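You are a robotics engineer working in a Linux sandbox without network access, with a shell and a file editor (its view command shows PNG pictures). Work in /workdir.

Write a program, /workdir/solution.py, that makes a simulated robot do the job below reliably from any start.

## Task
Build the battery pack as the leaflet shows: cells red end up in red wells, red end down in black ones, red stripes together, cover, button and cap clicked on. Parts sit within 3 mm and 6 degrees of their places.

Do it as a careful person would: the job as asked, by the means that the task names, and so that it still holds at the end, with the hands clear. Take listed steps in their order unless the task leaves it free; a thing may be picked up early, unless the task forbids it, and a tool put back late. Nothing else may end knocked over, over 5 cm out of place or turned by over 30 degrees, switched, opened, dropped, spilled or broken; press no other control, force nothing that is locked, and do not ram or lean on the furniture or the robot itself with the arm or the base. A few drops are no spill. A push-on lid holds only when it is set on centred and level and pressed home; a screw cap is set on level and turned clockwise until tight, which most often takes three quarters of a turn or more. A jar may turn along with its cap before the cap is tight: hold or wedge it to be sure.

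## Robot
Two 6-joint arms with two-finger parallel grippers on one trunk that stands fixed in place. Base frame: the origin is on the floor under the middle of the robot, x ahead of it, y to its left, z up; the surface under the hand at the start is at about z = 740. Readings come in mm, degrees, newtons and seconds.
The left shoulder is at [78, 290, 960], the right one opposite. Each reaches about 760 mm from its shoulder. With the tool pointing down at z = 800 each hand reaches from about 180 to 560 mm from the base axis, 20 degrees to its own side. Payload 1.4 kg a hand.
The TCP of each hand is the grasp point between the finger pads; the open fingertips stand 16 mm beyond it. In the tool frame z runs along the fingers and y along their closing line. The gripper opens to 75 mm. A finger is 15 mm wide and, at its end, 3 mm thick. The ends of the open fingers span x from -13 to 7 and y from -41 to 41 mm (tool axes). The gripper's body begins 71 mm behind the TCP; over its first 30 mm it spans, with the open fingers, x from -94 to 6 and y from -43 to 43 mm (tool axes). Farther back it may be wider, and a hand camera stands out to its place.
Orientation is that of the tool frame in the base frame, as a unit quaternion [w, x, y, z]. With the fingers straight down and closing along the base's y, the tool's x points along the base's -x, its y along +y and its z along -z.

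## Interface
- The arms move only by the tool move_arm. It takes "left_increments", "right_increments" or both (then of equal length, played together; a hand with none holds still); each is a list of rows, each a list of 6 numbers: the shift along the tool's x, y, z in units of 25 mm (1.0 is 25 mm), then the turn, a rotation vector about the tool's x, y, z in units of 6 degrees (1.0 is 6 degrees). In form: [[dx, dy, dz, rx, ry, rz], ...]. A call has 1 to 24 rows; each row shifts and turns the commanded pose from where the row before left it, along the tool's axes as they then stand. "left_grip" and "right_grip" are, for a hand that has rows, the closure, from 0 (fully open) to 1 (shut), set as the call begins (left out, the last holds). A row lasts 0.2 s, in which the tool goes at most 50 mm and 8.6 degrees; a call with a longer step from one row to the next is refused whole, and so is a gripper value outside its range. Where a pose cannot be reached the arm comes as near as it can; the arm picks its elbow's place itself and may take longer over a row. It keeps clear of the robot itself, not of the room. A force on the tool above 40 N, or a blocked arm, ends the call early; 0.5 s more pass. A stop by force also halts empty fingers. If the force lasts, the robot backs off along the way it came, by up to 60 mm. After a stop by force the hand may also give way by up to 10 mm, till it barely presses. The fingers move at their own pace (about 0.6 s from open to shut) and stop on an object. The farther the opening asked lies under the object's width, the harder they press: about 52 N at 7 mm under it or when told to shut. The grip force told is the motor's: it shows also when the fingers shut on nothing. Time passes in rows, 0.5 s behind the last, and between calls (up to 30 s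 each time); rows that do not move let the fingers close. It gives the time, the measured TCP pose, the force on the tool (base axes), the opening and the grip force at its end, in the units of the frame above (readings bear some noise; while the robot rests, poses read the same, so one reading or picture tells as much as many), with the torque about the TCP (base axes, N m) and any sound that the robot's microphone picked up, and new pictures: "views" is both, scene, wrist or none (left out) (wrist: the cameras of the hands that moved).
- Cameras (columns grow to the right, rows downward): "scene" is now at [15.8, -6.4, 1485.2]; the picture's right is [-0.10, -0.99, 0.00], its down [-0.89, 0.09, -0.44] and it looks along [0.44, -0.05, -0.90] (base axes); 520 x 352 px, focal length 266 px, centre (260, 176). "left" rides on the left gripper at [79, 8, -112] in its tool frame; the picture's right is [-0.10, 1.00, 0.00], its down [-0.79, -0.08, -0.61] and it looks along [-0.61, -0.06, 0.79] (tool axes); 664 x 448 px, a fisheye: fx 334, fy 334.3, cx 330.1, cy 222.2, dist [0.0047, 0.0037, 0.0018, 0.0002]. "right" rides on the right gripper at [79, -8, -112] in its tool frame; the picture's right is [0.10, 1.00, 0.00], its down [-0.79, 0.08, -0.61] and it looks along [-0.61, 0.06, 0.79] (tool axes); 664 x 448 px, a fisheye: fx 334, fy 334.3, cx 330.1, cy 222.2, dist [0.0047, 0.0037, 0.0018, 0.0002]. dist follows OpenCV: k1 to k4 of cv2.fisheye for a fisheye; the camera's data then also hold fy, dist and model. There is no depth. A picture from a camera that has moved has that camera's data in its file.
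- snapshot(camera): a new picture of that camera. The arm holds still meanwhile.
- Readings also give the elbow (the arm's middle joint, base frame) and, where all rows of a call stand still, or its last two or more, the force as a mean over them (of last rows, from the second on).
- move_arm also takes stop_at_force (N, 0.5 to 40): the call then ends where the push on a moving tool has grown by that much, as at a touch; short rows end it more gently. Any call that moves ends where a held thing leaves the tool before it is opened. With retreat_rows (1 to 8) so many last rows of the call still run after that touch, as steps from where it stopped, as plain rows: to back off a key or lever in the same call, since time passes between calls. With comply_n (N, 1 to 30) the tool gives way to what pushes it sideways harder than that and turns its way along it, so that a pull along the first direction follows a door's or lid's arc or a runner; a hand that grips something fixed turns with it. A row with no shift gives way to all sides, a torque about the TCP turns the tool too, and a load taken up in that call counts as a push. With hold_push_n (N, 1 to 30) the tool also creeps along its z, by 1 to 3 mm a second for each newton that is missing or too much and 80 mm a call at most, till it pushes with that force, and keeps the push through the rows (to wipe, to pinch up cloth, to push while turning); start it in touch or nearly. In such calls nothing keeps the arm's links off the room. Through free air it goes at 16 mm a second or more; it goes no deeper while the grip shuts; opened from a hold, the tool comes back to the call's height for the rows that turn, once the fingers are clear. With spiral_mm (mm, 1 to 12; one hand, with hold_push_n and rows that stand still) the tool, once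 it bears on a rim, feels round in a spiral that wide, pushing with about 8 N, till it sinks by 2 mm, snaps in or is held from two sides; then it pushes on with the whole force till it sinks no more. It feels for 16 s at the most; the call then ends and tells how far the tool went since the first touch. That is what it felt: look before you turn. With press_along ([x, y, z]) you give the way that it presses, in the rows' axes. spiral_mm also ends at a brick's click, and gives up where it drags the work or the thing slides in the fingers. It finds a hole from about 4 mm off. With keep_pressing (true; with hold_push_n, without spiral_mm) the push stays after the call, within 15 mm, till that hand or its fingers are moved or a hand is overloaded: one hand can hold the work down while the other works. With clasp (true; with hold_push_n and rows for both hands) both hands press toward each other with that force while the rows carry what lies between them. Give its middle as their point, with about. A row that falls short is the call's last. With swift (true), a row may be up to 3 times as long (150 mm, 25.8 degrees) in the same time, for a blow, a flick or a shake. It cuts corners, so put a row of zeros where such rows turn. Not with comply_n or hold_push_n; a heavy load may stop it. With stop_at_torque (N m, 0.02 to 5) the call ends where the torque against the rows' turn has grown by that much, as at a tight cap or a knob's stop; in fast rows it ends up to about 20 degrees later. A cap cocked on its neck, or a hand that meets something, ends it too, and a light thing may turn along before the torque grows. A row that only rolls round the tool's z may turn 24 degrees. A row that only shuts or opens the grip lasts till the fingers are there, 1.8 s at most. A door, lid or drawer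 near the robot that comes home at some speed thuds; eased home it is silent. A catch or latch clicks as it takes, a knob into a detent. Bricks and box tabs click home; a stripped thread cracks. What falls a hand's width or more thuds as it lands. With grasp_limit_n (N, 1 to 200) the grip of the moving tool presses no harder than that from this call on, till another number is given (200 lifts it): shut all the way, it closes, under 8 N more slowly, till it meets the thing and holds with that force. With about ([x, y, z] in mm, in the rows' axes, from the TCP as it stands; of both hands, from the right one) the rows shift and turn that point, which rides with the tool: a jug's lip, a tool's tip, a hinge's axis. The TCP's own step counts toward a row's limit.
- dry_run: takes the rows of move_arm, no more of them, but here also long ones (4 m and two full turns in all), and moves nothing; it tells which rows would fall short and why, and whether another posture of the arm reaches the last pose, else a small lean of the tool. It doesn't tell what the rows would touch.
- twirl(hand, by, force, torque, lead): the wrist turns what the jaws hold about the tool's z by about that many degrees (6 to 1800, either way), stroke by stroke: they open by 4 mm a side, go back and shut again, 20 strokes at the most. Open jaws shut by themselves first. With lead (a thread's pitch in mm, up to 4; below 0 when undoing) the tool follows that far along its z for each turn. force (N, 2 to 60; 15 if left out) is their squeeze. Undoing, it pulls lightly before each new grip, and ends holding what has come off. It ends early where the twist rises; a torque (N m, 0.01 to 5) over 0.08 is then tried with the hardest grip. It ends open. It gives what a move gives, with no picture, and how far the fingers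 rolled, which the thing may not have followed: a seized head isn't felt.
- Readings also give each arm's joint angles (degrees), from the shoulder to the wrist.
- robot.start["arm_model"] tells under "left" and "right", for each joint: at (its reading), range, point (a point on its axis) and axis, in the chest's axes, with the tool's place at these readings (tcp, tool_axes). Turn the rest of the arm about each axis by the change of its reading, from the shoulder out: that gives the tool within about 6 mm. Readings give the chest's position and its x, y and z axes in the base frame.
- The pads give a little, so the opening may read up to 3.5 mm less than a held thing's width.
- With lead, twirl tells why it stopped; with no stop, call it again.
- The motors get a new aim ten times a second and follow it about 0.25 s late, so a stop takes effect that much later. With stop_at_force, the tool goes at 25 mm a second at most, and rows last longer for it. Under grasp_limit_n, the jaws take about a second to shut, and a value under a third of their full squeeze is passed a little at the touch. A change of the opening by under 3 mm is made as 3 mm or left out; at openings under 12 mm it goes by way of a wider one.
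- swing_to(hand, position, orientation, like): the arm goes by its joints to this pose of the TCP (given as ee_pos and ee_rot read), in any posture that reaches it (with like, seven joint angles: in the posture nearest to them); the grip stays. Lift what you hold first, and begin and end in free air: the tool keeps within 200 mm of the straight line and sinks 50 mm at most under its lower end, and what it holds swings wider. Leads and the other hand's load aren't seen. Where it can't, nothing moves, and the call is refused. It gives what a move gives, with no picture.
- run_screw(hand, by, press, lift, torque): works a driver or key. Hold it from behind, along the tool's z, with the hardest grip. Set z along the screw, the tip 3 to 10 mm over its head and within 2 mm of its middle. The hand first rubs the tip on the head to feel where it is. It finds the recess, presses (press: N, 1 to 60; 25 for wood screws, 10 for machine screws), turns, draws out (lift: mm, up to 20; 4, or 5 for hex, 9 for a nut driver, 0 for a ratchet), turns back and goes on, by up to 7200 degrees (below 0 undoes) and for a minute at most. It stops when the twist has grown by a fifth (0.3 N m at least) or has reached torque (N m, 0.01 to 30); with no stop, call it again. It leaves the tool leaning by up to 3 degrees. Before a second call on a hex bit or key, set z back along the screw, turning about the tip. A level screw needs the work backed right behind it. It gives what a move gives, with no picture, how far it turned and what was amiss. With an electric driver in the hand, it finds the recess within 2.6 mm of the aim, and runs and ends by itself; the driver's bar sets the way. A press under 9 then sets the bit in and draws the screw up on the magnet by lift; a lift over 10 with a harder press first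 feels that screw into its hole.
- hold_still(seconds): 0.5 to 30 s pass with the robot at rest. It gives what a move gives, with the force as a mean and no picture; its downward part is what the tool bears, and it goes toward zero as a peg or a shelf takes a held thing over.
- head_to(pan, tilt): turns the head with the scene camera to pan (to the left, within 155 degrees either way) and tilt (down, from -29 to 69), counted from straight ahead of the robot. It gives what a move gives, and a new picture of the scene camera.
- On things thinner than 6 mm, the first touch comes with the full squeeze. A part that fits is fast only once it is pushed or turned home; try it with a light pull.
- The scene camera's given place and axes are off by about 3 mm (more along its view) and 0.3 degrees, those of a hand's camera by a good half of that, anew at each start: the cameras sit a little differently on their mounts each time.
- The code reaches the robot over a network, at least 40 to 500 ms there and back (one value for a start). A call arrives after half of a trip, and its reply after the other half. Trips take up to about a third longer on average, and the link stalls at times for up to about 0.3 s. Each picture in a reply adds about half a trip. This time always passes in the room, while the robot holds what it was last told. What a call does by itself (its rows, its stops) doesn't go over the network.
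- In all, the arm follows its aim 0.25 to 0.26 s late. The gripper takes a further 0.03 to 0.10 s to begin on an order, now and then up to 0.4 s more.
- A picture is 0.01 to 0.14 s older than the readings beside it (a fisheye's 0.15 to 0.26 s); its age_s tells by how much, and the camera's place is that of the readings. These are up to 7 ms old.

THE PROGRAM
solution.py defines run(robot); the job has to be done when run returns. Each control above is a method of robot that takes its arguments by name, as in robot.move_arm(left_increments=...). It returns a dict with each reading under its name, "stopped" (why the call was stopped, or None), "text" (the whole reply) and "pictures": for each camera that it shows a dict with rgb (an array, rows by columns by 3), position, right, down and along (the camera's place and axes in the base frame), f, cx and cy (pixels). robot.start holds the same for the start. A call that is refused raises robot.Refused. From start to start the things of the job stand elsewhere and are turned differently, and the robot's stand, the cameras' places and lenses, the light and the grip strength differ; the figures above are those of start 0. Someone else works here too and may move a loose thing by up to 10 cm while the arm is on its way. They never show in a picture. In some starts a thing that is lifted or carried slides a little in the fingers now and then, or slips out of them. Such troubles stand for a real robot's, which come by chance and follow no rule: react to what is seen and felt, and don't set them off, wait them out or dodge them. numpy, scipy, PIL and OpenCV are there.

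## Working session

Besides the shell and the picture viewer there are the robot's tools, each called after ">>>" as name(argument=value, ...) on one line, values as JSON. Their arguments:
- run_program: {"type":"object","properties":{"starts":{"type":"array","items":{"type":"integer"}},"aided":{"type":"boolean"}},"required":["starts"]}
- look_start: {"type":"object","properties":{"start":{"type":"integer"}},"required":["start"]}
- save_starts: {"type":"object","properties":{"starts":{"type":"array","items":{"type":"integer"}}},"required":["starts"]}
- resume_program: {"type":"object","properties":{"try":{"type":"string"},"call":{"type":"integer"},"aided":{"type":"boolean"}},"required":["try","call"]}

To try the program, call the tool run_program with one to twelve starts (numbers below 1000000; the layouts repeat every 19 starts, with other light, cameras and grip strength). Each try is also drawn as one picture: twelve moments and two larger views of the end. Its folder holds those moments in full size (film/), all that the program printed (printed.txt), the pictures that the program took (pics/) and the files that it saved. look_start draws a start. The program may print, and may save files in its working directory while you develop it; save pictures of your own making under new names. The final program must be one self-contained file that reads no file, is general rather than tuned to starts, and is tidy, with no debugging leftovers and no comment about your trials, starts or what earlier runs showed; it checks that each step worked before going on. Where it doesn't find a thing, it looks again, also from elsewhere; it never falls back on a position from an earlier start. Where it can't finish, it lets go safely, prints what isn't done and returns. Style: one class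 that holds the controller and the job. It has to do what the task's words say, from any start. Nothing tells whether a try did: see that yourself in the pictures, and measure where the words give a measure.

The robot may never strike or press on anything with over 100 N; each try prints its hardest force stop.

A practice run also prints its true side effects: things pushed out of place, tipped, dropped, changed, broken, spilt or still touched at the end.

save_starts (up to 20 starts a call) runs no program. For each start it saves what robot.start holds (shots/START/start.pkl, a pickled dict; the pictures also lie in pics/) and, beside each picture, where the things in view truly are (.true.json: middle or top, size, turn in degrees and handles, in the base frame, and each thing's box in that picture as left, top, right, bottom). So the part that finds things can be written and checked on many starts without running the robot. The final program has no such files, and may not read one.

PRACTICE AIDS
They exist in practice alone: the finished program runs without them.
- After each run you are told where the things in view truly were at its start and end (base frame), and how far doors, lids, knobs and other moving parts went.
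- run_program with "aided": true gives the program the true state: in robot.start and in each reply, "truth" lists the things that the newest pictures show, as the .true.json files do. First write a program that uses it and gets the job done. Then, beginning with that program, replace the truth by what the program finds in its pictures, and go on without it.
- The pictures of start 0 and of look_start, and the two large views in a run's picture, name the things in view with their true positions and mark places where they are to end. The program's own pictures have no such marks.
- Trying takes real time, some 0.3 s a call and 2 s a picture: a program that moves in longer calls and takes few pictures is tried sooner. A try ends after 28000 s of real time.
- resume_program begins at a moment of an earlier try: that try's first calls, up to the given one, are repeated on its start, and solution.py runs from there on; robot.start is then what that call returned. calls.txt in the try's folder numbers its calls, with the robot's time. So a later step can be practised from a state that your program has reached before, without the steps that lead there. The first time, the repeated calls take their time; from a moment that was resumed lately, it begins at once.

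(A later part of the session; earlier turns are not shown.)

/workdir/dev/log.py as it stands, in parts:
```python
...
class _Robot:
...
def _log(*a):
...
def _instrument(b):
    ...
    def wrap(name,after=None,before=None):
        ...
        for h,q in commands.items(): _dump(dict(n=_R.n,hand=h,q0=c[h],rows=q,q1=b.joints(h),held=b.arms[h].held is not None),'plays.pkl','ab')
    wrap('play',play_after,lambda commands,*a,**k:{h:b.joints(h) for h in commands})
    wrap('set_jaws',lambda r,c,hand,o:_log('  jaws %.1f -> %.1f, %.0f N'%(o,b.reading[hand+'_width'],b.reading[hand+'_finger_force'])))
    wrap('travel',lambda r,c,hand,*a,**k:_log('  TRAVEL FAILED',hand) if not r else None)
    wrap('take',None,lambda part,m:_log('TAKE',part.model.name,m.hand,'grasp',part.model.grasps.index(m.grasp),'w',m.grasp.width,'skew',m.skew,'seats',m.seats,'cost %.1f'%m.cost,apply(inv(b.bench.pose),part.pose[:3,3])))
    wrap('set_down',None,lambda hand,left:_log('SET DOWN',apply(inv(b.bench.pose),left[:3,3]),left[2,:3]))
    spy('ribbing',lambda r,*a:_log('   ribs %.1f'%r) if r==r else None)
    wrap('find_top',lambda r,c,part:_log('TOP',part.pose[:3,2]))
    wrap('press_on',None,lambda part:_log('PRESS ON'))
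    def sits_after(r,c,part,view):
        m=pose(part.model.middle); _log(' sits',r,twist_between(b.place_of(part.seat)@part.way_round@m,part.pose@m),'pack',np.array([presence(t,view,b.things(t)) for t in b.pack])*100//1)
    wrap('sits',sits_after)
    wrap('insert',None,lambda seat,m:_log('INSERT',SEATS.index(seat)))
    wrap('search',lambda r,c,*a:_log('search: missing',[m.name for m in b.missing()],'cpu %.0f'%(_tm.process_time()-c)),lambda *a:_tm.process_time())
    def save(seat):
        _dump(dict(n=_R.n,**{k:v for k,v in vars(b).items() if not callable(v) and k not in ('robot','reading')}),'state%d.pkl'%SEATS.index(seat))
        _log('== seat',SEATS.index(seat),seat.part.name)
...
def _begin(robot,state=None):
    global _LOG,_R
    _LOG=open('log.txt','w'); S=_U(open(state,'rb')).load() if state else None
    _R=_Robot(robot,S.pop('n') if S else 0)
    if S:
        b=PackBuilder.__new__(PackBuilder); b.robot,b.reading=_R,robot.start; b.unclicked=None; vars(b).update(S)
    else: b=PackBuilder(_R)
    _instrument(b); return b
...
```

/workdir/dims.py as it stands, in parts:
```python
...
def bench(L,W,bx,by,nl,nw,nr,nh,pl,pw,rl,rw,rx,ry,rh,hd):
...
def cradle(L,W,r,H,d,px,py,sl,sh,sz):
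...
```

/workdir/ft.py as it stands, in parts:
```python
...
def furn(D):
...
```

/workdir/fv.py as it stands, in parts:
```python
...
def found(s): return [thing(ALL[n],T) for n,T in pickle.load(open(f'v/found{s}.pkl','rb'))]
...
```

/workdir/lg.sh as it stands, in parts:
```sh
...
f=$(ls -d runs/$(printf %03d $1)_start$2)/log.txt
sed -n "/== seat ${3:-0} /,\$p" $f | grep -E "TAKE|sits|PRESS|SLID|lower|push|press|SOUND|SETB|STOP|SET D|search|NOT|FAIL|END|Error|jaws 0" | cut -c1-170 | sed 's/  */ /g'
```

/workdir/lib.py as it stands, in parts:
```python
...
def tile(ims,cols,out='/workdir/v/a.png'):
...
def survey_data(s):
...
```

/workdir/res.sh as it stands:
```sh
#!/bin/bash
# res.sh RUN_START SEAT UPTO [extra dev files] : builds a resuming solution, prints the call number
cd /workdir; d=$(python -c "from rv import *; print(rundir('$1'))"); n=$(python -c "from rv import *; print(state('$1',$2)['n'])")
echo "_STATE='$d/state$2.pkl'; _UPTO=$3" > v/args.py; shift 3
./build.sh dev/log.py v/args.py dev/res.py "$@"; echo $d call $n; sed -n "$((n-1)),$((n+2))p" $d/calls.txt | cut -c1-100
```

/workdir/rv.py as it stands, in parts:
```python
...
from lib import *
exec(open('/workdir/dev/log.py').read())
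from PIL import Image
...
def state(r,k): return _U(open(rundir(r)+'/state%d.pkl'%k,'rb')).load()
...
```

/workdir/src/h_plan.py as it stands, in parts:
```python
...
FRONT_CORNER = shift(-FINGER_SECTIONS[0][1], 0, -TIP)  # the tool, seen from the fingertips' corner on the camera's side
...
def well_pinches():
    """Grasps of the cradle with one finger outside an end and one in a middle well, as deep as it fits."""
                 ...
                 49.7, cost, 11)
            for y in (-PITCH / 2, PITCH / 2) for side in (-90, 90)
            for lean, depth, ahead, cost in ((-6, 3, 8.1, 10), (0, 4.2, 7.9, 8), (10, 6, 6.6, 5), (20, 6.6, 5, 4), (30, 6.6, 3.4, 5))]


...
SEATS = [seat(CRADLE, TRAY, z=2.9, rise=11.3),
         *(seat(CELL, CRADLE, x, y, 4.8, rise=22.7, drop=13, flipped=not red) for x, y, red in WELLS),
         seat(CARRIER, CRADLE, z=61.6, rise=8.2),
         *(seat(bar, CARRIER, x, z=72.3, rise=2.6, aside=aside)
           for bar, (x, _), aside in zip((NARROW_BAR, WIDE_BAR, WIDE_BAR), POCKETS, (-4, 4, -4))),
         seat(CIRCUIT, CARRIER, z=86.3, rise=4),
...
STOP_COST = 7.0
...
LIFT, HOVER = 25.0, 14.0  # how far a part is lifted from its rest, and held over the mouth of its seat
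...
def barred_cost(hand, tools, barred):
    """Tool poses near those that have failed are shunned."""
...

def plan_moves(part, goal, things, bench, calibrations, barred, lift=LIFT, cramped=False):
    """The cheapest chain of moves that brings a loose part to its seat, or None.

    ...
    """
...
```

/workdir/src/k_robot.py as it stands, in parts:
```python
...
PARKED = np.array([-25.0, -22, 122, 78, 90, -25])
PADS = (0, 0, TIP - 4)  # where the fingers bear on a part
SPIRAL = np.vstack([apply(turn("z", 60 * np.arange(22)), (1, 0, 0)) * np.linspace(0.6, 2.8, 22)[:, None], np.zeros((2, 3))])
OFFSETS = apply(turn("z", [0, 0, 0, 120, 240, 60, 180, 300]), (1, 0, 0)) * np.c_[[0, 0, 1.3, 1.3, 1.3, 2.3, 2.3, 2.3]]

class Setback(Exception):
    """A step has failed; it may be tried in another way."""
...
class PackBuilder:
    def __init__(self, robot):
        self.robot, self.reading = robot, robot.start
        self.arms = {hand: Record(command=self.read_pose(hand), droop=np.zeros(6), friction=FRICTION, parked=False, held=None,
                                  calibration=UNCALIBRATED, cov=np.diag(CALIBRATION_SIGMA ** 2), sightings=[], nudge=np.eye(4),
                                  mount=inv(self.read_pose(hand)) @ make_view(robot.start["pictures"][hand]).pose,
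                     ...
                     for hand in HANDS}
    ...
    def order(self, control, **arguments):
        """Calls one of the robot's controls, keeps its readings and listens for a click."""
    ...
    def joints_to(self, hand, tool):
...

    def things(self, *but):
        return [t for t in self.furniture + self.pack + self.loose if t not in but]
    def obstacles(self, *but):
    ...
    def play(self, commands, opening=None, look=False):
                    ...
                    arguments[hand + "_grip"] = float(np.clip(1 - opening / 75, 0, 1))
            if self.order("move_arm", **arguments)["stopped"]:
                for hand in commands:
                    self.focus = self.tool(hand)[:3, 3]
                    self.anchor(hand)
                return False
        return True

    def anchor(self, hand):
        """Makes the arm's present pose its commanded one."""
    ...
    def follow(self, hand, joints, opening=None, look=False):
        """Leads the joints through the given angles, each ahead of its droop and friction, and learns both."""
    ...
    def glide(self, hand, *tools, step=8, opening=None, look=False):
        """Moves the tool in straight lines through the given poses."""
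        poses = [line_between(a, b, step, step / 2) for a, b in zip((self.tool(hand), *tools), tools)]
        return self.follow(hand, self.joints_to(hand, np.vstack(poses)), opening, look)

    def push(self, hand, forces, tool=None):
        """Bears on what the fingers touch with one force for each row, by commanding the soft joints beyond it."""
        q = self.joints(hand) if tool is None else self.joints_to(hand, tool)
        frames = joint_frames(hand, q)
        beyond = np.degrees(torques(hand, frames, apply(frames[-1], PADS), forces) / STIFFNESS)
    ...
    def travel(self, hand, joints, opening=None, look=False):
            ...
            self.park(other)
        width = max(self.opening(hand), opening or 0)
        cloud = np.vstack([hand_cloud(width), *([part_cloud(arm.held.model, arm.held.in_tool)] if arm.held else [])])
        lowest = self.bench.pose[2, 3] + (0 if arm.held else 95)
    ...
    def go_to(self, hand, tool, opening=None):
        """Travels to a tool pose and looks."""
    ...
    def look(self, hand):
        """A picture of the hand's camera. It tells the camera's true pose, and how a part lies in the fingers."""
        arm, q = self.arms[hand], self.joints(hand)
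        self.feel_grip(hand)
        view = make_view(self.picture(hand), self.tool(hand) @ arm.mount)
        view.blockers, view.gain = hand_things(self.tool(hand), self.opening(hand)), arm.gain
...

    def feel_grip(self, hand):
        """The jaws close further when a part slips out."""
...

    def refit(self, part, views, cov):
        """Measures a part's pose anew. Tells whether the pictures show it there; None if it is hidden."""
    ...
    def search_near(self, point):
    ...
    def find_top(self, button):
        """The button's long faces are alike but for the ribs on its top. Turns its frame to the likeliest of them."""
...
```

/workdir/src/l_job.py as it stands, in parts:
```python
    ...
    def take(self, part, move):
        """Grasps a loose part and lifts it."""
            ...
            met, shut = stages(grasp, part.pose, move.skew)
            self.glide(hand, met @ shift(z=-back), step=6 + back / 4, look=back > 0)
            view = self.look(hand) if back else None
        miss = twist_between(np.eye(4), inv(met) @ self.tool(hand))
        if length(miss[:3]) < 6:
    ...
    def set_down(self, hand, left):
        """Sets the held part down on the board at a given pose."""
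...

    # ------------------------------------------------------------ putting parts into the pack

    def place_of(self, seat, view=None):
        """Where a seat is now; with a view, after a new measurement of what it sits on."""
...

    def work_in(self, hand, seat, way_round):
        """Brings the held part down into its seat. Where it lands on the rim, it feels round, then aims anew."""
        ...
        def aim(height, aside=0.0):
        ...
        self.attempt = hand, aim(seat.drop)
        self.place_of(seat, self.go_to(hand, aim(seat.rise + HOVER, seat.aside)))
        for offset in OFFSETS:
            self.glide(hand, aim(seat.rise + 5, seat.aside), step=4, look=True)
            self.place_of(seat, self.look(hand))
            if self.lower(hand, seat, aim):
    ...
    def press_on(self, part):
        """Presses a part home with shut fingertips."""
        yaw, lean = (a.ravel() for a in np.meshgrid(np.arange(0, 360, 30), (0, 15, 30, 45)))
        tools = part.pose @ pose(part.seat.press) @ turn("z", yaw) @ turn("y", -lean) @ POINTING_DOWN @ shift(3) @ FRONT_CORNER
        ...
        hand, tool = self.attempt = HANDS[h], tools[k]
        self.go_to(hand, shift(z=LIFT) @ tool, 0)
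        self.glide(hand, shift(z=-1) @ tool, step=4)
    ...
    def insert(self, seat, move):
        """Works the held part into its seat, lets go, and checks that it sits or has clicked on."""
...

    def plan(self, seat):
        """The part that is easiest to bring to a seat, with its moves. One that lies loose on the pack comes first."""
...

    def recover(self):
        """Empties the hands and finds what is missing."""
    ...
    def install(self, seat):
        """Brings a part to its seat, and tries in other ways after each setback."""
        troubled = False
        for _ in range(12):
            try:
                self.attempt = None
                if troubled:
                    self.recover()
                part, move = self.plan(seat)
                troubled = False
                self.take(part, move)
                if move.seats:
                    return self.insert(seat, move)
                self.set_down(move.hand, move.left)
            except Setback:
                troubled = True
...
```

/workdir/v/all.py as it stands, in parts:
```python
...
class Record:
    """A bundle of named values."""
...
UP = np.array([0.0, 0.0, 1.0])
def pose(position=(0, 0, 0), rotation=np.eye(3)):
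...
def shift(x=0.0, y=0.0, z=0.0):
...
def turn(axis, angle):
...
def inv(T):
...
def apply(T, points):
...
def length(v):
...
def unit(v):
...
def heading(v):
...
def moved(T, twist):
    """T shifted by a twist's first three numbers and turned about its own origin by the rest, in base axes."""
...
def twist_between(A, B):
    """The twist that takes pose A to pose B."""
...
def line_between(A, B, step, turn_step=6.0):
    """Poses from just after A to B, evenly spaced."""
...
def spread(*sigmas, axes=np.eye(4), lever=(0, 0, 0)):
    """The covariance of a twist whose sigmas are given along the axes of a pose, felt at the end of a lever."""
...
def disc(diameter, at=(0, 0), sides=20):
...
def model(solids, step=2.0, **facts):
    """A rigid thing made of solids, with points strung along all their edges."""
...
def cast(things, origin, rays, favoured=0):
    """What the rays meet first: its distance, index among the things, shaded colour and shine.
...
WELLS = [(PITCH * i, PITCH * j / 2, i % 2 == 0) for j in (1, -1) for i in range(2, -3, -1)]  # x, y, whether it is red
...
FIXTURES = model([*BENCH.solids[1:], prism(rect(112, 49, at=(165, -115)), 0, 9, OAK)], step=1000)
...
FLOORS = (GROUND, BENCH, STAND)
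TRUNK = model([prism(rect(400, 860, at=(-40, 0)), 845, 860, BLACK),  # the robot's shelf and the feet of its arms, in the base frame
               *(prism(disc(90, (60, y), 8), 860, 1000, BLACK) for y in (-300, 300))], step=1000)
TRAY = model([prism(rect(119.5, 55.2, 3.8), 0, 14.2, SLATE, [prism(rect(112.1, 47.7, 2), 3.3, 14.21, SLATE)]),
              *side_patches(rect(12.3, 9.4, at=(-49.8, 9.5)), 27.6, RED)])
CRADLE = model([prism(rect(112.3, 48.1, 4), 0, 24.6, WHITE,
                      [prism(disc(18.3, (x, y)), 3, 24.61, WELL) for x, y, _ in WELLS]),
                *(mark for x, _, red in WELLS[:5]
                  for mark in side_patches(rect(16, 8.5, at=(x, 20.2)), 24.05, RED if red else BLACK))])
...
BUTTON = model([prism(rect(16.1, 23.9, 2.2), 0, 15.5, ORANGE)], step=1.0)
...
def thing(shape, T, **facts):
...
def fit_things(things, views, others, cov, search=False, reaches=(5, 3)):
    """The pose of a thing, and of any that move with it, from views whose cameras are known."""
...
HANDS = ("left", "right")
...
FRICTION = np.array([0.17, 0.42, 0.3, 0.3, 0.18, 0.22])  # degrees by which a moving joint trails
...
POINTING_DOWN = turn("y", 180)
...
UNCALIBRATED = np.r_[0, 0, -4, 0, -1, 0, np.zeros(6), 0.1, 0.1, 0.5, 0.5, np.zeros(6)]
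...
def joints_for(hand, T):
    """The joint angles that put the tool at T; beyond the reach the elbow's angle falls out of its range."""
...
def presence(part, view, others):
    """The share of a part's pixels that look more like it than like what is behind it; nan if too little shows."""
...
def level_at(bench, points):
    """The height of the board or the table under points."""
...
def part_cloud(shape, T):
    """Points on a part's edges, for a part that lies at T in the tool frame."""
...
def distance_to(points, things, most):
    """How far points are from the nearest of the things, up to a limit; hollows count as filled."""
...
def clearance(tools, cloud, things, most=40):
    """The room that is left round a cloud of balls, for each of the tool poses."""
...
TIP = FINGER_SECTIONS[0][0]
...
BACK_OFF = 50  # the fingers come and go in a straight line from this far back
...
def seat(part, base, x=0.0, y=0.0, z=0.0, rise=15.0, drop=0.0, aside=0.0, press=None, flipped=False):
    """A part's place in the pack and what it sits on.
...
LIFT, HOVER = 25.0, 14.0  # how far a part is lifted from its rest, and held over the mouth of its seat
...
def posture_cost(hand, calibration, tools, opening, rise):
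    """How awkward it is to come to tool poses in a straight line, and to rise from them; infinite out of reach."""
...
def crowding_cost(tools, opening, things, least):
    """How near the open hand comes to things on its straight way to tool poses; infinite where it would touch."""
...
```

```bash
cd /workdir && python - <<'E'
s=open('/workdir/src/k_robot.py').read()
def rep(a,b):
    global s
    assert s.count(a)==1,a
    s=s.replace(a,b)
rep('''friction=FRICTION, parked=False, held=None,
                                  calibration=UNCALIBRATED,''','''friction=FRICTION, bias=np.zeros(3),
                                  parked=False, held=None, calibration=UNCALIBRATED,
                                 ''')
rep('''            if self.order("move_arm", **arguments)["stopped"]:
                for hand in commands:
                    self.focus = self.tool(hand)[:3, 3]
                    self.anchor(hand)
                return False
''','''            stopped = self.order("move_arm", **arguments)["stopped"]
            if stopped:
                for hand in commands:
                    self.focus = self.tool(hand)[:3, 3]
                    self.anchor(hand)
                    if "left the tool" in stopped and self.arms[hand].held:
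                        self.lose(hand)
                return False
''')
rep('''        return self.follow(hand, self.joints_to(hand, np.vstack(poses)), opening, look)
''','''        return self.follow(hand, self.joints_to(hand, pose(self.arms[hand].bias) @ np.vstack(poses)), opening, look)

    def approach(self, hand, tool, step, look=True):
        """Glides toward the work through free air. What the tool clearly misses by is made up for until it travels on."""
        arm = self.arms[hand]
        self.glide(hand, tool, step=step, look=look)
        miss = (self.tool(hand) - tool)[:3, 3]
        arm.bias = np.clip(arm.bias - unit(miss) * max(0, length(miss) - 1.2), -4, 4)
''')
rep('''else self.joints_to(hand, tool)
        frames''','''else self.joints_to(hand, pose(self.arms[hand].bias) @ tool)
        frames''')
rep('''        width = max(self.opening(hand), opening or 0)
''','''        arm.bias, width = np.zeros(3), max(self.opening(hand), opening or 0)
''')
a=s.index('    def feel_grip'); b=s.index('    def refit')
s=s[:a]+'''    def lose(self, hand):
        name, self.arms[hand].held = self.arms[hand].held.model.name, None
        self.focus, self.attempt = self.tool(hand)[:3, 3], None
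        raise Setback(f"the {name} slipped out")

    def see_grip(self, hand, view):
        """Measures the held part's pose in the fingers: near to how it was gripped, unless the picture clearly says otherwise."""
        held, tool, others = self.arms[hand].held, self.tool(hand), self.things()
        lever = apply(tool @ held.in_tool, held.model.middle) - apply(tool, PADS)
        sunk, fit, slid = inv(tool) @ shift(z=-10) @ tool @ held.in_tool, None, False
        for start, scale, enough in ((held.gripped, 0.6, 0.72), (held.in_tool, 1.5, 0.72), (held.in_tool, 4, 0.6), (sunk, 5, 0)):
            cov = spread(scale, 0.3 * scale, 0.8 * scale, 0.6 * scale, 2.2 * scale, 0.6 * scale, axes=tool, lever=lever)
            trial = fit_things([thing(held.model, tool @ start)], [view], others, cov, True, (4, 3, 2))
            at_pads = distance_to(apply(tool, PAD_POINTS), [thing(held.model, trial.pose)], 10).min() < 2.5
            if fit is None or at_pads and trial.support > fit.support + 0.07:
                fit, slid = trial, fit is not None
            if fit.support > enough:
                break
        unseen = held.grasp.width < 6 and fit.support < 0.6 and presence(thing(held.model, fit.pose), view, others) < 0.4
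        if unseen or self.opening(hand) < min(held.grasp.width - 4, 3):
            self.lose(hand)
        if fit.support > 0.45:
            held.in_tool = moved(held.in_tool, twist_between(held.in_tool, inv(tool) @ fit.pose) * (1 if slid else 0.6))
            held.gripped = held.in_tool if slid else held.gripped
        view.blockers.append(thing(held.model, tool @ held.in_tool))

'''+s[b:]
rep('''        self.feel_grip(hand)
''','')
rep('''PADS = (0, 0, TIP - 4)  # where the fingers bear on a part
''','''PADS = (0, 0, TIP - 4)  # where the fingers bear on a part
PAD_POINTS = [(x, 0, TIP - z) for x in (-6, 0, 6) for z in (0, 5, 10)]
''')
open('/workdir/src/k_robot.py','w').write(s)

s=open('/workdir/src/l_job.py').read()
rep('''            self.glide(hand, met @ shift(z=-back), step=6 + back / 4, look=back > 0)
            view = self.look(hand) if back else None
''','''            self.approach(hand, met @ shift(z=-back), 6 + back / 4, look=back > 0)
            view = self.look(hand) if back else None
        if length(self.tool(hand)[:3, 3] - met[:3, 3]) > 3:
            self.glide(hand, met, step=2)
''')
rep('''        self.place_of(seat, self.go_to(hand, aim(seat.rise + HOVER, seat.aside)))
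        for offset in OFFSETS:
            self.glide(hand, aim(seat.rise + 5, seat.aside), step=4, look=True)
''','''        self.check_hold(hand, aim(seat.drop))
        self.place_of(seat, self.go_to(hand, aim(seat.rise + HOVER, seat.aside)))
        self.check_hold(hand, aim(seat.drop))
        for offset in OFFSETS:
            self.approach(hand, aim(seat.rise + 5, seat.aside), 4)
''')
rep('''    def work_in(self''','''    def check_hold(self, hand, tool):
        """A part that has slid in the fingers goes on only if they hold it as before and can follow it to its seat."""
        held, opening = self.arms[hand].held, self.opening(hand)
        if length(twist_between(inv(held.grasp.held), held.in_tool)[3:]) > 6 or opening < held.grasp.width - 4.5:
            cost = posture_cost(hand, self.arms[hand].calibration, tool[None], opening, np.full(1, HOVER))
            if opening < held.grasp.width - 4.5 or np.isinf(cost + crowding_cost(tool[None], opening, self.obstacles(), -3)):
                raise Setback(f"the {held.model.name} has slid too far")

    def work_in(self''')
open('/workdir/src/l_job.py','w').write(s)
E
sed -n 18,30p src/k_robot.py; ./par.sh pt.py $(seq 0 18) | sort -n | cut -c1-210
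```

```text
class PackBuilder:
    def __init__(self, robot):
        self.robot, self.reading = robot, robot.start
        self.arms = {hand: Record(command=self.read_pose(hand), droop=np.zeros(6), friction=FRICTION, bias=np.zeros(3),
                                  parked=False, held=None, calibration=UNCALIBRATED,
                                  cov=np.diag(CALIBRATION_SIGMA ** 2), sightings=[], nudge=np.eye(4),
                                  mount=inv(self.read_pose(hand)) @ make_view(robot.start["pictures"][hand]).pose,
                                  gain=np.ones(3, np.float32))
                     for hand in HANDS}
        self.bench, self.fixtures, self.furniture, self.pack, self.loose = None, None, [], [], []
        self.attempt, self.barred = None, []  # the hand and tool pose that are being tried, and those that have failed
        self.focus = None  # where a missing part is sought first
0 4s max 0.7 cra:l15 r0 r15 l15 r15 l15 r30 l15 l15 l15 l15 con:r0w5 nar:r0 wid:r15(7) wid:r0 cir:r0 cov:r0 but:r0 cap:r0
1 4s max 1.6 cra:l6w50(14) l15 l15 l0 l0 l0 l15 l15 l15 l15 l15 con:r0w5 nar:r15 wid:r15 wid:r15 cir:l15 cov:r25>65w34+r15(14) but:r15 cap:r15
2 6s max 1.3 cra:l15 l30 l30 l30 l15 l15 l15 l15 l15 l15 l15 con:l30w5+l15(18) nar:r15+l15(17) wid:r30s-16+l15(19) wid:r45(16) cir:l15 cov:r73>50w2+l60>30(22) but:r45 cap:r15+l15(10)
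3 5s max 1.8 cra:l15 r15 l15 l15 l15 l15 l15 l15 l15 l15 l15 con:r0w5(7) nar:r15(8) wid:r15 wid:r15 cir:r15 cov:r70>15w14+r15(12) but:r45(12) cap:r15
4 4s max 0.6 cra:r0 r15 r15 l15 l15 l15 l15 l15 l15 l15 l15 con:r0 nar:r0s-16(9) wid:r15s16(9) wid:r0 cir:r0 cov:r0 but:r30(8) cap:r0
5 5s max 1.4 cra:l15 l15 l15 l15 l15 l15 l15 l15 l15 l15 l15 con:r0w5(11) nar:r45(13) wid:l30(8) wid:r30(8) cir:l15 cov:r25>65w34+l0(14) but:r35 cap:r30
6 4s max 1.4 cra:l0 l15 l15 l15 l0 l0 l15 l15 l15 l15 l15 con:r30w5 nar:r15s-16+l15(19) wid:r45s-16(15) wid:r43>30(9) cir:l15 cov:r45w34+l15(11) but:l30 cap:l30
7 2s max 0.2 cra:l15 r15 l15 l15 l15 l15 l15 l15 l15 l15 l37>55 con:r0w5(9) nar:r30s32(12) wid:r15 wid:r30(11) cir:l15 cov:r15 but:r15 cap:r15
8 4s max 1.6 cra:l0 l15 l0 l0 l0 l0 l15 l15 l15 l15 l15 con:r11>0w5 nar:r15 wid:r15 wid:r0 cir:l0 cov:l60>30w14+r15(14) but:r15 cap:r15
9 3s max 1.2 cra:l20w50+r30(23) r30 r30 l45 l30 l30 r30 l30 l30 l30 l30 con:r30 nar:r30s-32(13) wid:r30(9) wid:r30(9) cir:r30 cov:r64>30w14+l55(17) but:r30 cap:r30
10 4s max 1.8 cra:l0 l0 l0 l0 l0 l0 l0 l15 l15 l15 l15 con:r15(12) nar:r30s-16(10) wid:r16>45(10) wid:r15 cir:l0 cov:r15 but:l15 cap:r30
11 4s max 1.7 cra:l20w50 r30 r30 l30 r30 r30 l30 l30 l30 l30 l15+l35>55(23) con:r15 nar:r15(7) wid:r30(8) wid:r22>15 cir:r15 cov:r30>55w34+r15(15) but:r15 cap:r15
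12 3s max 0.6 cra:l6w50(11) l0 l0 l0 l0 l0 l0 l15 l15 l15 l15 con:l0w5(7) nar:r30(7) wid:l15s16(10) wid:r15 cir:l0 cov:r30 but:r15 cap:r28>35(9)
13 4s max 1.7 cra:r15 l15 l15 l15 l0 l0 l15 l15 l15 l15 l15 con:r15 nar:l15(7) wid:r15 wid:r30(7) cir:l15 cov:r68>50w2+l45(23) but:r15 cap:r30
14 4s max 1.4 cra:l20w50 l30 l30 l15 l15 l15 l15 l15 l15 l15 l15 con:l30w5 nar:l30(8) wid:l30(8) wid:r30+l15(17) cir:l15 cov:r68>50w2+l60>30(22) but:r15+l30(13) cap:l30
15 5s max 1.7 cra:l0 l15 l15 l0 l0 l0 l15 l15 l15 l15 l15 con:l30w5(8) nar:r45(12) wid:r30s32(12) wid:r30(9) cir:l0 cov:l76>15w14+l15(12) but:r30 cap:r30
16 4s max 1.5 cra:l0 l0 l0 l0 l0 l0 l0 l15 l15 l15 l15 con:l15 nar:l0 wid:r45(12) wid:r45>30(11) cir:l0 cov:r55>15w14+l0(12) but:l15 cap:l30
17 4s max 1.8 cra:l15 r15 r15 l30 r15 l15 r30 l30 l15 l15 l15 con:r15 nar:r15 wid:r15 wid:r0 cir:r15 cov:r69>15w14+r15(12) but:r15 cap:r15
18 6s max 1.7 cra:l15 l15 l0 l0 l0 l0 l15 l15 l15 l15 l0+l35>55(23) con:l15 nar:l15 wid:l30(7) wid:r30(8) cir:l0 cov:l61>15w14+l0(13) but:r30 cap:r19>0+l15(10)
```

```bash
cd /workdir && sed -i 's/unseen = held.grasp.width < 6 and/unseen = held.grasp.width < THIN and/; s/self.opening(hand) < min(held.grasp.width - 4, 3)/self.opening(hand) < min(held.grasp.width - 4.5, 3)/' src/k_robot.py && cat fv.py | head -30; cat > top.py <<'E'
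from fv import *
ims=[]
for s in map(int,sys.argv[1:]):
    D=survey_data(s); loose=found(s); b=D['bench']; things=furn(D)+[thing(FIXTURES,b),thing(TRUNK,np.eye(4)),thing(TRAY,b)]+loose
    g=np.stack(np.meshgrid(np.arange(700,100,-1.6),np.arange(560,-480,-1.6),indexing='ij'),-1); eye=np.array([400,40,20000.])
    im=cast(things,eye,unit(np.c_[g.reshape(-1,2),np.full(g[...,0].size,760)]-eye)).colour.reshape(*g.shape[:2],3)[...,::-1].astype('u1').copy()
    cv2.putText(im,str(s),(5,20),0,.7,(0,255,255),2); ims.append(im)
    c=[t for t in loose if t.model is CRADLE][0]; print(s,c.pose[:3,3],c.pose[:3,2].round(2).tolist(),heading(c.pose[:3,0]).round())
tile(ims,2)
E
python top.py 1 12 9 11 14 2
```

```text
from lib import *
from ft import furn
ALL={m.name:m for m in (CRADLE,CELL,CARRIER,NARROW_BAR,WIDE_BAR,CIRCUIT,COVER,BUTTON,CAP)}
def found(s): return [thing(ALL[n],T) for n,T in pickle.load(open(f'v/found{s}.pkl','rb'))]
def best_views(D,p,n=2):
    vs=[v for v in D['V'] if in_picture(v,project(v,p),30) and (cast(v.blockers,v.pose[:3,3],unit(p+np.array([(0,0,0),(0,25,0),(0,-25,0),(25,0,0)])-v.pose[:3,3])).thing<0).all()]
    return sorted(vs,key=lambda v:length(v.pose[:3,3]-p))[:n]
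if __name__=='__main__':
    ims=[]
    for a in sys.argv[1:]:
        s,n=a.split(':'); s=int(s); D=survey_data(s); F=found(s)
        if ',' in n: p=apply(D['fix'],np.array(n.split(','),float))
        else: t=[t for t in F if t.model.name.startswith(n)][0]; p=apply(t.pose,t.model.middle)
        for v in best_views(D,p): ims.append(overlay(v,F,furn(D),sc=2.4,size=(460,400),at=p,lab=a))
    tile(ims,4)
1 [191.5 375.3 744.3] [-0.28, -0.0, 0.96] -90.0
12 [208.4 415.1 747. ] [-0.24, -0.0, 0.97] 119.0
9 [644.3 185.4 755.4] [-0.0, 0.0, 1.0] -91.0
11 [510.9 108.5 751.9] [-0.0, -0.0, 1.0] 91.0
14 [623.8 251.7 752.9] [-0.0, 0.0, 1.0] 76.0
2 [562.2 340.7 750.7] [-0.0, -0.0, 1.0] -53.0
```

View /workdir/v/a.png

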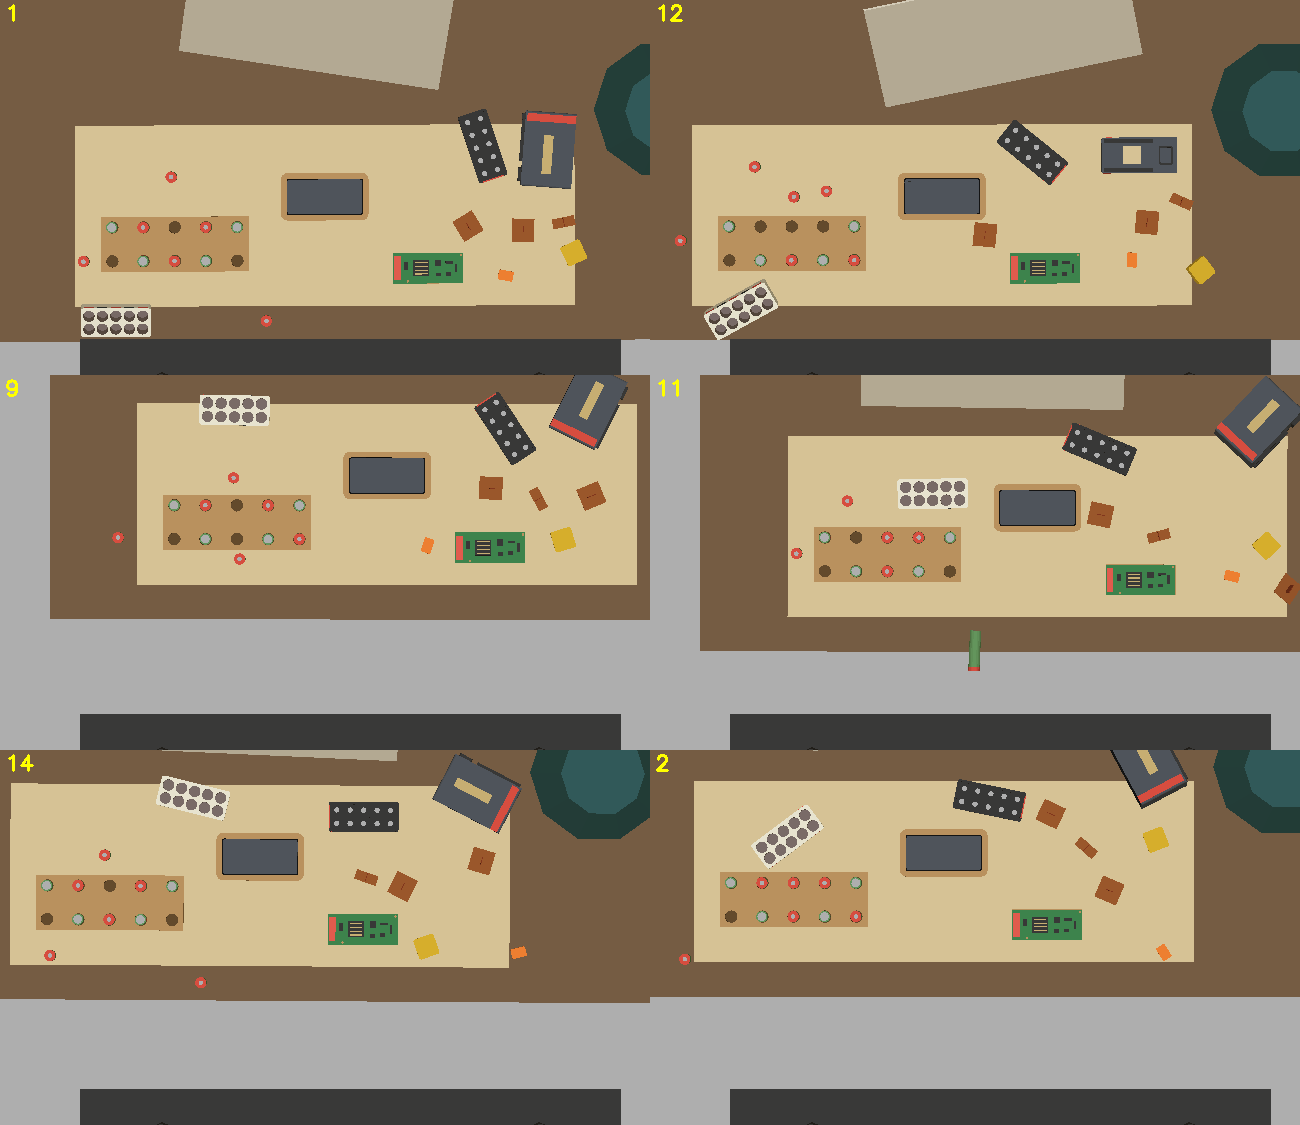

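```bash
cd /workdir && python - <<'E'
def rep(a,b):
    global s
    assert s.count(a)==1,a
    s=s.replace(a,b)
s=open('/workdir/src/h_plan.py').read()
rep("((-6, 3, 8.1, 10), (0, 4.2, 7.9, 8), (10","((-6, 3, 8.1, 30), (0, 4.2, 7.9, 25), (10")
s=s.rstrip('\n')+'''


def plan_touch(points, ahead, things, calibrations, barred):
    """The hand, its tool's pose and the cost of bringing the shut fingertips down on a point, and on to any further ones."""
    yaw, lean, slant = (a.ravel() for a in np.meshgrid(np.arange(0, 360, 30), (0, 15, 30, 45), (0, -20, 20)))
    turned = turn("z", yaw) @ turn("x", slant) @ turn("y", -lean) @ POINTING_DOWN @ shift(ahead) @ FRONT_CORNER
    costs = np.tile(((lean - 15) / 20) ** 2 + (slant / 15) ** 2, (2, 1))
    for tools in pose(points)[:, None] @ turned:
        costs += crowding_cost(tools, 0, things, 1.5)
        costs += [posture_cost(hand, calibrations[hand], tools, 0, np.full(len(tools), LIFT)) + barred_cost(hand, tools, barred)
                  for hand in HANDS]
    h, k = np.unravel_index(costs.argmin(), costs.shape)
    return Record(hand=HANDS[h], tool=pose(points[0]) @ turned[k], cost=costs[h, k])


def plan_drag(cradle, goal, things, bench, calibrations, barred):
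    """The cheapest way to draw the cradle by a well to a place on the board from where it can be taken, or None."""
    if level_at(bench, apply(cradle.pose, CRADLE.corners)).max() < bench[2, 3]:
        return None
    wells, options = apply(cradle.pose, [(x, y, CRADLE.high[2] - 5) for x, y, _ in WELLS]), []
    cloud, others = part_cloud(CRADLE, np.eye(4)), [t for t in things if t.model not in FLOORS]
    for ahead in apply(turn("z", np.arange(0, 360, 30)), (1, 0, 0)):
        from_middle = wells - wells.mean(0)
        well = (from_middle @ ahead - 2 * abs(from_middle @ np.cross(UP, ahead))).argmax()
        for far in (25, 35, 45, 60):
            place = shift(*(cradle.pose[:2, 3] + far * ahead[:2]), bench[2, 3]) @ turn("z", heading(cradle.pose[:3, 0]))
            on_board = level_at(bench, apply(place, np.c_[disc(30, sides=8), np.zeros(8)])).min() == bench[2, 3]
            if on_board and clearance(line_between(cradle.pose, place, 12), cloud, others).min() > 4:
                end = apply(place @ inv(cradle.pose), wells[well])
                touch = plan_touch(np.array([wells[well], end]), 5, things, calibrations, barred)
                moves = plan_moves(thing(CRADLE, place), goal, things, bench, calibrations, barred)
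                if moves and np.isfinite(touch.cost):
                    options.append(Record(hand=touch.hand, tool=touch.tool, way=end - wells[well],
                                          cost=STOP_COST + moves[0].cost + touch.cost / 2 + far / 20))
    return min(options, key=lambda option: option.cost, default=None)


'''
open('/workdir/src/h_plan.py','w').write(s)
E
cat > dg.py <<'E'
from rv import *
for r in sys.argv[1:]:
    S=state(r,0); c=[t for t in S['loose'] if t.model is CRADLE][0]; things=[t for t in S['furniture']+S['pack']+S['loose'] if t is not c]+[S['fixtures']]
    cal={h:a.calibration for h,a in S['arms'].items()}; st=SEATS[0]; goal=Record(pose=S['pack'][0].pose@st.place,rise=st.rise); t0=time.time()
    m=plan_moves(c,goal,things,S['bench'].pose,cal,[]); print(r,'direct',m and m[0].cost)
    pm=plan_moves
    def plan_moves(p,*a):
        m=pm(p,*a); print('  ',(p.pose-c.pose)[:2,3],m and ['%s %d w%.0f %.1f'%(x.hand,CRADLE.grasps.index(x.grasp),x.grasp.width,x.cost) for x in m]); return m
    plan_drag.__globals__['plan_moves']=plan_moves
    d=plan_drag(c,goal,things,S['bench'].pose,cal,[]); print(d and (d.hand,d.way,d.cost,d.tool[:3,:3].round(2).tolist(),joints_for(d.hand,d.tool)),time.time()-t0)
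    plan_drag.__globals__['plan_moves']=plan_moves=pm
E
python dg.py 17_20 17_31 16_1
```

```text
17_20 direct 34.267305031902524
   [35.  0.] ['left 54 w50 6.4']
   [45.  0.] ['left 54 w50 6.4']
   [39.  22.5] ['left 44 w50 6.3']
   [ 39.  -22.5] ['left 54 w50 6.4']
('left', array([41. ,  0. ,  4.1]), np.float64(15.99439738301832), [[-1.0, 0.0, 0.0], [0.0, 1.0, 0.0], [-0.0, 0.0, -1.0]], array([-22.7,   4.1, 151.7,  24.2,  90. , -22.7])) 2.8140928745269775
17_31 direct 19.186901684950683
None 1.078155517578125
16_1 direct 34.182502016331114
   [35.  0.] ['left 54 w50 6.4']
   [45.  0.] ['left 54 w50 6.4']
   [39.  22.5] ['left 44 w50 6.4']
   [ 39.  -22.5] ['left 54 w50 6.4']
('left', array([41.1,  0. ,  4.1]), np.float64(16.014791212008333), [[-1.0, 0.0, 0.0], [0.0, 1.0, 0.0], [-0.0, 0.0, -1.0]], array([-22.4,   5.2, 151.4,  23.4,  90. , -22.4])) 2.9925217628479004
```

```bash
cd /workdir && python - <<'E'
def rep(a,b):
    global s
    assert s.count(a)==1,a
    s=s.replace(a,b)
s=open('/workdir/src/l_job.py').read()
a=s.index('        yaw, lean = (a.ravel() for a in np.meshgrid(np.arange(0, 360, 30), (0, 15, 30, 45)))'); b=s.index('        self.go_to(hand, shift(z=LIFT) @ tool, 0)')
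s=s[:a]+'''        touch = plan_touch(apply(part.pose, [part.seat.press]), 3, self.obstacles(part), self.calibrations(), self.barred)
        if np.isinf(touch.cost):
            raise Setback(f"the {part.model.name} is out of reach")
        hand, tool = self.attempt = touch.hand, touch.tool
'''+s[b:]
rep('''    # ------------------------------------------------------------ putting parts into the pack
''','''    def drag(self, cradle, move):
        """Draws the cradle along with the fingertips in one of its wells, then seeks it anew."""
        hand, in_cradle = move.hand, inv(cradle.pose) @ move.tool
        self.attempt, self.focus = (hand, move.tool), cradle.pose[:3, 3] + move.way
        if self.refit(cradle, [self.go_to(hand, shift(z=BACK_OFF) @ move.tool, 0)], spread(1.5, 1.5, 0.5, 0.7, 0.7, 2)) is not False:
            tool = cradle.pose @ in_cradle
            self.approach(hand, shift(z=15) @ tool, 8)
            self.look(hand)
            self.glide(hand, shift(z=-6) @ tool, step=4)
            self.glide(hand, pose(move.way + 6 * unit(move.way) - 6 * UP) @ tool, step=4)
            self.push(hand, np.zeros((1, 3)))
            self.glide(hand, shift(z=BACK_OFF) @ self.tool(hand), step=10)
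        self.loose.remove(cradle)
        self.search_near(self.focus)

    # ------------------------------------------------------------ putting parts into the pack
''')
a=s.index('    def plan(self, seat):'); b=s.index('    def recover(self):')
s=s[:a]+'''    def plan(self, seat, goal):
        """The part that is easiest to bring to a seat, with its first move. One that lies loose on the pack comes first."""
        parts = [t for t in self.loose if t.model is seat.part]
        on_pack = [t for t in parts if (abs(apply(inv(self.pack[0].pose) @ t.pose, t.model.middle)) < TRAY.high + (5, 5, 200)).all()]
        alike = [t for t in parts if t.pose[2, 2] * goal.pose[2, 2] > 0.5]
        for some, cramped in ((on_pack, True), (alike, False), (parts, False), (parts, True)):
            plans = [(part, plan_moves(part, goal, self.obstacles(part), self.bench.pose, self.calibrations(), self.barred,
                                       max(LIFT, (seat.rise + 8) * (part in on_pack)), cramped)) for part in some]
            if any(moves for _, moves in plans):
                return min(((part, moves[0]) for part, moves in plans if moves), key=lambda plan: plan[1].cost)
        return None, None

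    def advance(self, seat):
        """Makes the next move toward filling a seat. Tells whether it is filled."""
        goal = Record(pose=shift(z=seat.drop) @ self.place_of(seat), rise=seat.rise - seat.drop)
        only = next((t for t in self.loose if t.model is seat.part), None)
        if only and seat.part is BUTTON:
            self.find_top(only)
        part, move = self.plan(seat, goal)
        cost = move.cost if move else np.inf
        if only and seat.part is CRADLE and cost > 2 * STOP_COST:
            drag = plan_drag(only, goal, self.obstacles(only), self.bench.pose, self.calibrations(), self.barred)
            if drag and drag.cost < cost:
                self.drag(only, drag)
                return False
        if move is None:
            raise Setback(f"no {seat.part.name} can be taken")
        self.take(part, move)
        if move.seats:
            self.insert(seat, move)
        else:
            self.set_down(move.hand, move.left)
        return move.seats

'''+s[b:]
rep('''                part, move = self.plan(seat)
                troubled = False
                self.take(part, move)
                if move.seats:
                    return self.insert(seat, move)
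                self.set_down(move.hand, move.left)
''','''                troubled = False
                if self.advance(seat):
                    return
''')
open('/workdir/src/l_job.py','w').write(s)
s=open('/workdir/src/k_robot.py').read()
rep('''    def things(self, *but):''','''    def calibrations(self):
        return {hand: arm.calibration for hand, arm in self.arms.items()}

    def things(self, *but):''')
open('/workdir/src/k_robot.py','w').write(s)
s=open('/workdir/dev/log.py').read()
rep("    wrap('press_on',","    wrap('drag',None,lambda c,m:_log('DRAG',m.hand,m.way,'cost %.1f'%m.cost))\n    wrap('press_on',")
rep("b.unclicked=None; vars(b).update(S)","b.unclicked=None; vars(b).update(S); [vars(a).setdefault('bias',np.zeros(3)) for a in b.arms.values()]")
open('/workdir/dev/log.py','w').write(s)
E
sed -i 's/TAKE|sits/TAKE|DRAG|TOP|sits/' lg.sh
sed -i "s/print(r,'direct',m and m\[0\].cost)/print(r,'direct',m and ['%s %d w%.0f %.1f'%(x.hand,CRADLE.grasps.index(x.grasp),x.grasp.width,x.cost) for x in m])/" dg.py; python dg.py 17_31; ./res.sh 17_20 0 1 | head -2
```

```text
17_31 direct ['left 68 w48 19.2', 'left 7 w48 19.2']
None 1.1201839447021484
2104 solution.py
/workdir/runs/017_start20 call 19
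```

>>> resume_program(try="017_start20", call=19, aided=true)

```text
start 20: the program ran to its end; ended at 267 s after 82 calls; force stops 0; side effects: none; picture: runs/021_start20/film.png
truly, at the start (base frame, mm): cell cradle middle [189.0, 378.0, 759.0], turned 90.0 degrees; lithium cell middle [188.0, 138.0, 772.0], turned -107.0 degrees; lithium cell middle [338.0, 184.0, 784.0], turned -90.0 degrees; lithium cell middle [284.0, 234.0, 784.0], turned -90.0 degrees; lithium cell middle [338.0, 234.0, 784.0], turned -90.0 degrees; lithium cell middle [284.0, 284.0, 784.0], turned -90.0 degrees; lithium cell middle [418.0, 289.0, 784.0], turned 145.0 degrees; lithium cell middle [284.0, 334.0, 784.0], turned -90.0 degrees; lithium cell middle [338.0, 334.0, 784.0], turned -90.0 degrees; lithium cell middle [284.0, 429.0, 784.0], turned -139.0 degrees; lithium cell middle [338.0, 384.0, 784.0], turned -90.0 degrees; contact carrier middle [466.0, -209.0, 767.0], turned 18.0 degrees; narrow bus bar middle [344.0, -338.0, 759.0], turned -168.0 degrees; wide bus bar middle [331.0, -273.0, 759.0], turned -1.0 degrees; wide bus bar middle [338.0, -185.0, 759.0], turned 31.0 degrees; circuit board middle [271.0, -121.0, 770.0], turned -90.0 degrees
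truly, at the end (base frame, mm): cell cradle middle [386.0, 43.0, 767.0], turned 90.0 degrees; lithium cell middle [188.0, 138.0, 772.0], turned -107.0 degrees; lithium cell middle [338.0, 184.0, 784.0], turned -90.0 degrees; lithium cell middle [284.0, 234.0, 784.0], turned -90.0 degrees; lithium cell middle [338.0, 234.0, 784.0], turned -90.0 degrees; lithium cell middle [284.0, 284.0, 784.0], turned -90.0 degrees; lithium cell middle [418.0, 289.0, 784.0], turned 145.0 degrees; lithium cell middle [284.0, 334.0, 784.0], turned -90.0 degrees; lithium cell middle [338.0, 334.0, 784.0], turned -90.0 degrees; lithium cell middle [284.0, 429.0, 784.0], turned -139.0 degrees; lithium cell middle [338.0, 384.0, 784.0], turned -90.0 degrees; contact carrier middle [466.0, -209.0, 767.0], turned 18.0 degrees; narrow bus bar middle [344.0, -338.0, 759.0], turned -168.0 degrees; wide bus bar middle [331.0, -273.0, 759.0], turned -1.0 degrees; wide bus bar middle [338.0, -185.0, 759.0], turned 31.0 degrees; circuit board middle [271.0, -121.0, 770.0], turned -90.0 degrees
END with 1
```

```bash
cd /workdir && grep -vE "look [lr]" runs/021_start20/log.txt | cut -c1-120 | sed 's/  */ /g' | head -90
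```

```text
19 50s == seat 0 cradle
19 50s DRAG left [41. 0. 4.1] cost 16.0
21 59s refit CRADLE 0.00/0/nan [0. 0. 0. 0. 0. 0.] NOT SHOWN
22 61s glide miss [-2.1 0.5 -0.3] F [-1 0 0]
23 63s glide miss [-0.1 0.1 4.3] F [-1 0 12]
24 66s glide miss [ 0.5 1.9 -1.2] F [-1 0 -1]
26 69s glide miss [ 1.3 -1. 0.5] F [ 0 1 -1]
28 74s search: missing [] cpu 1
28 74s TAKE cradle left grasp 44 w 49.7 skew 0 seats True cost 9.2 [-307.2 -202.7 -11.6]
29 77s refit CRADLE 0.00/0/nan [0. 0. 0. 0. 0. 0.] NOT SHOWN
30 79s glide miss [-2.3 -0.7 0. ] F [-1 -1 0]
30 79s refit CRADLE 0.00/0/nan [0. 0. 0. 0. 0. 0.] NOT SHOWN
31 81s glide miss [-0.8 1.5 7.9] F [0 1 1]
32 82s glide miss [-0.4 1.2 7.5] F [0 1 1]
33 83s jaws 60.7 -> 60.5, 0 N
34 84s glide miss [-0.9 0.7 7.4] F [ 1 0 -1]
34 84s SETBACK the jaws missed the cradle
38 94s search: missing [] cpu 1
38 94s TAKE cradle right grasp 16 w 48 skew 0 seats True cost 7.4 [ 104.6 -121.4 62.2]
40 104s refit CRADLE 0.15/424/0.05 [ 0.4 2.1 0.1 1. -0.6 -0.3] NOT SHOWN
40 104s SETBACK the cradle is not where it was
42 112s search: missing [] cpu 1
42 112s TAKE cradle left grasp 44 w 49.7 skew 0 seats True cost 15.7 [-307.5 -202.5 -12.7]
44 120s refit CRADLE 0.00/0/nan [0. 0. 0. 0. 0. 0.] NOT SHOWN
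45 121s glide miss [-0.4 -0. -0.2] F [-1 -1 0]
45 121s refit CRADLE 0.00/0/nan [0. 0. 0. 0. 0. 0.] NOT SHOWN
46 123s glide miss [-1.1 1. 10.7] F [1 0 1]
47 125s glide miss [-1.3 -0.1 11. ] F [0 2 2]
48 125s jaws 60.7 -> 61.0, 0 N
49 127s glide miss [-1.6 -1.1 9.6] F [ 0 -1 -2]
49 127s SETBACK the jaws missed the cradle
53 137s search: missing [] cpu 1
53 137s TAKE cradle left grasp 44 w 49.7 skew 0 seats True cost 21.3 [-307.1 -202.8 -11.6]
55 146s refit CRADLE 0.00/0/nan [0. 0. 0. 0. 0. 0.] NOT SHOWN
56 148s glide miss [-1. 0.5 -0.4] F [1 0 0]
56 148s refit CRADLE 0.00/0/nan [0. 0. 0. 0. 0. 0.] NOT SHOWN
57 150s glide miss [-1.1 1.3 9.5] F [0 0 2]
58 151s glide miss [ 0.1 -0.1 9.2] F [0 0 2]
59 152s jaws 60.7 -> 60.8, 0 N
60 153s glide miss [-1.8 -0.6 10.2] F [ 1 0 -1]
60 153s SETBACK the jaws missed the cradle
64 163s search: missing [] cpu 1
64 163s TAKE cradle left grasp 44 w 49.7 skew 0 seats True cost 27.3 [-307.1 -202.8 -11.6]
66 174s refit CRADLE 0.00/0/nan [0. 0. 0. 0. 0. 0.] NOT SHOWN
67 175s glide miss [-0.4 -0.7 -0.5] F [0 0 1]
67 175s refit CRADLE 0.00/0/nan [0. 0. 0. 0. 0. 0.] NOT SHOWN
68 177s glide miss [1.4 1.9 8. ] F [0 0 1]
69 179s glide miss [1.4 1.9 8. ] F [1 1 3]
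70 179s jaws 60.7 -> 60.5, 0 N
71 181s glide miss [-1. 0.4 7.5] F [ 1 -1 -1]
71 181s SETBACK the jaws missed the cradle
73 188s search: missing [] cpu 1
73 188s TAKE cradle left grasp 42 w 49.7 skew 0 seats True cost 32.9 [-307.1 -202.8 -11.4]
74 196s refit CRADLE 0.91/292/0.80 [ 0.2 0.1 -0.2 -0.2 -0.8 -0. ] 
75 198s glide miss [-0.3 2.9 11.2] F [0 0 1]
75 198s refit CRADLE 0.00/0/nan [0. 0. 0. 0. 0. 0.] NOT SHOWN
76 201s glide miss [0.7 0.5 5.9] F [-2 -1 1]
77 202s glide miss [-0.4 0.2 6.4] F [0 0 1]
78 203s jaws 60.7 -> 61.1, 0 N
79 204s glide miss [ 0.5 -1.7 7.1] F [ 0 0 -1]
79 204s SETBACK the jaws missed the cradle
83 214s search: missing [] cpu 1
83 214s TAKE cradle right grasp 116 w 24.6 skew 0 seats False cost 20.8 [154.5 -95. 28.4]
85 225s refit CRADLE 0.28/209/0.07 [-3.4 -0.3 -0.3 0.7 -0.3 -3.9] NOT SHOWN
85 225s SETBACK the cradle is not where it was
87 232s search: missing [] cpu 1
87 232s TAKE cradle left grasp 43 w 49.7 skew 0 seats True cost 32.3 [-311.6 -204.6 -14.5]
89 239s refit CRADLE 0.00/0/nan [0. 0. 0. 0. 0. 0.] NOT SHOWN
90 241s glide miss [ 0.2 -0.1 0.2] F [0 0 1]
90 241s refit CRADLE 0.00/0/nan [0. 0. 0. 0. 0. 0.] NOT SHOWN
91 242s glide miss [ 0.6 -0.1 0.6] F [0 0 3]
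92 244s jaws 0.0 -> 50.2, 57 N
93 246s glide miss [ 1.5 -1.3 -0.1] F [-1 0 -2]
93 246s INSERT 0
94 252s refit TRAY 0.77/113/0.33 [ 0. 0. 0.1 -0. 0. 0.1] 
95 254s glide miss [ 0.3 1.2 -1. ] F [-1 1 0]
95 254s refit TRAY 0.78/104/0.34 [-0.1 0. 0.2 -0. 0. -0.2] 
96 256s glide miss [ 0. -0.9 3.2] F [-1 1 1]
97 259s glide miss [ 0.7 -0.4 3. ] F [0 0 2]
97 259s lower True height -0.3 off [0.8 0.4]
99 261s jaws 57.7 -> 57.4, 0 N
100 263s glide miss [-0.9 -0.1 -1.3] F [ 0 0 -1]
100 263s refit TRAY 0.83/114/0.79 [ 0. -0.3 0. 0. 0. 0.1] 
100 263s refit CRADLE 0.88/689/0.86 [ 0.6 -0.8 0. -0.3 -0.5 -0.2] 
100 263s sits True [ 0.6 -0.5 0. -0.3 -0.5 -0.3] pack [75.]
101 267s END with 1 parts, cpu 29
```

```bash
cd /workdir && SC=1.3 W=620 H=460 Z=20 C=2 python rv.py 21_20 21 22 27 28
```

```text
(no output)
```

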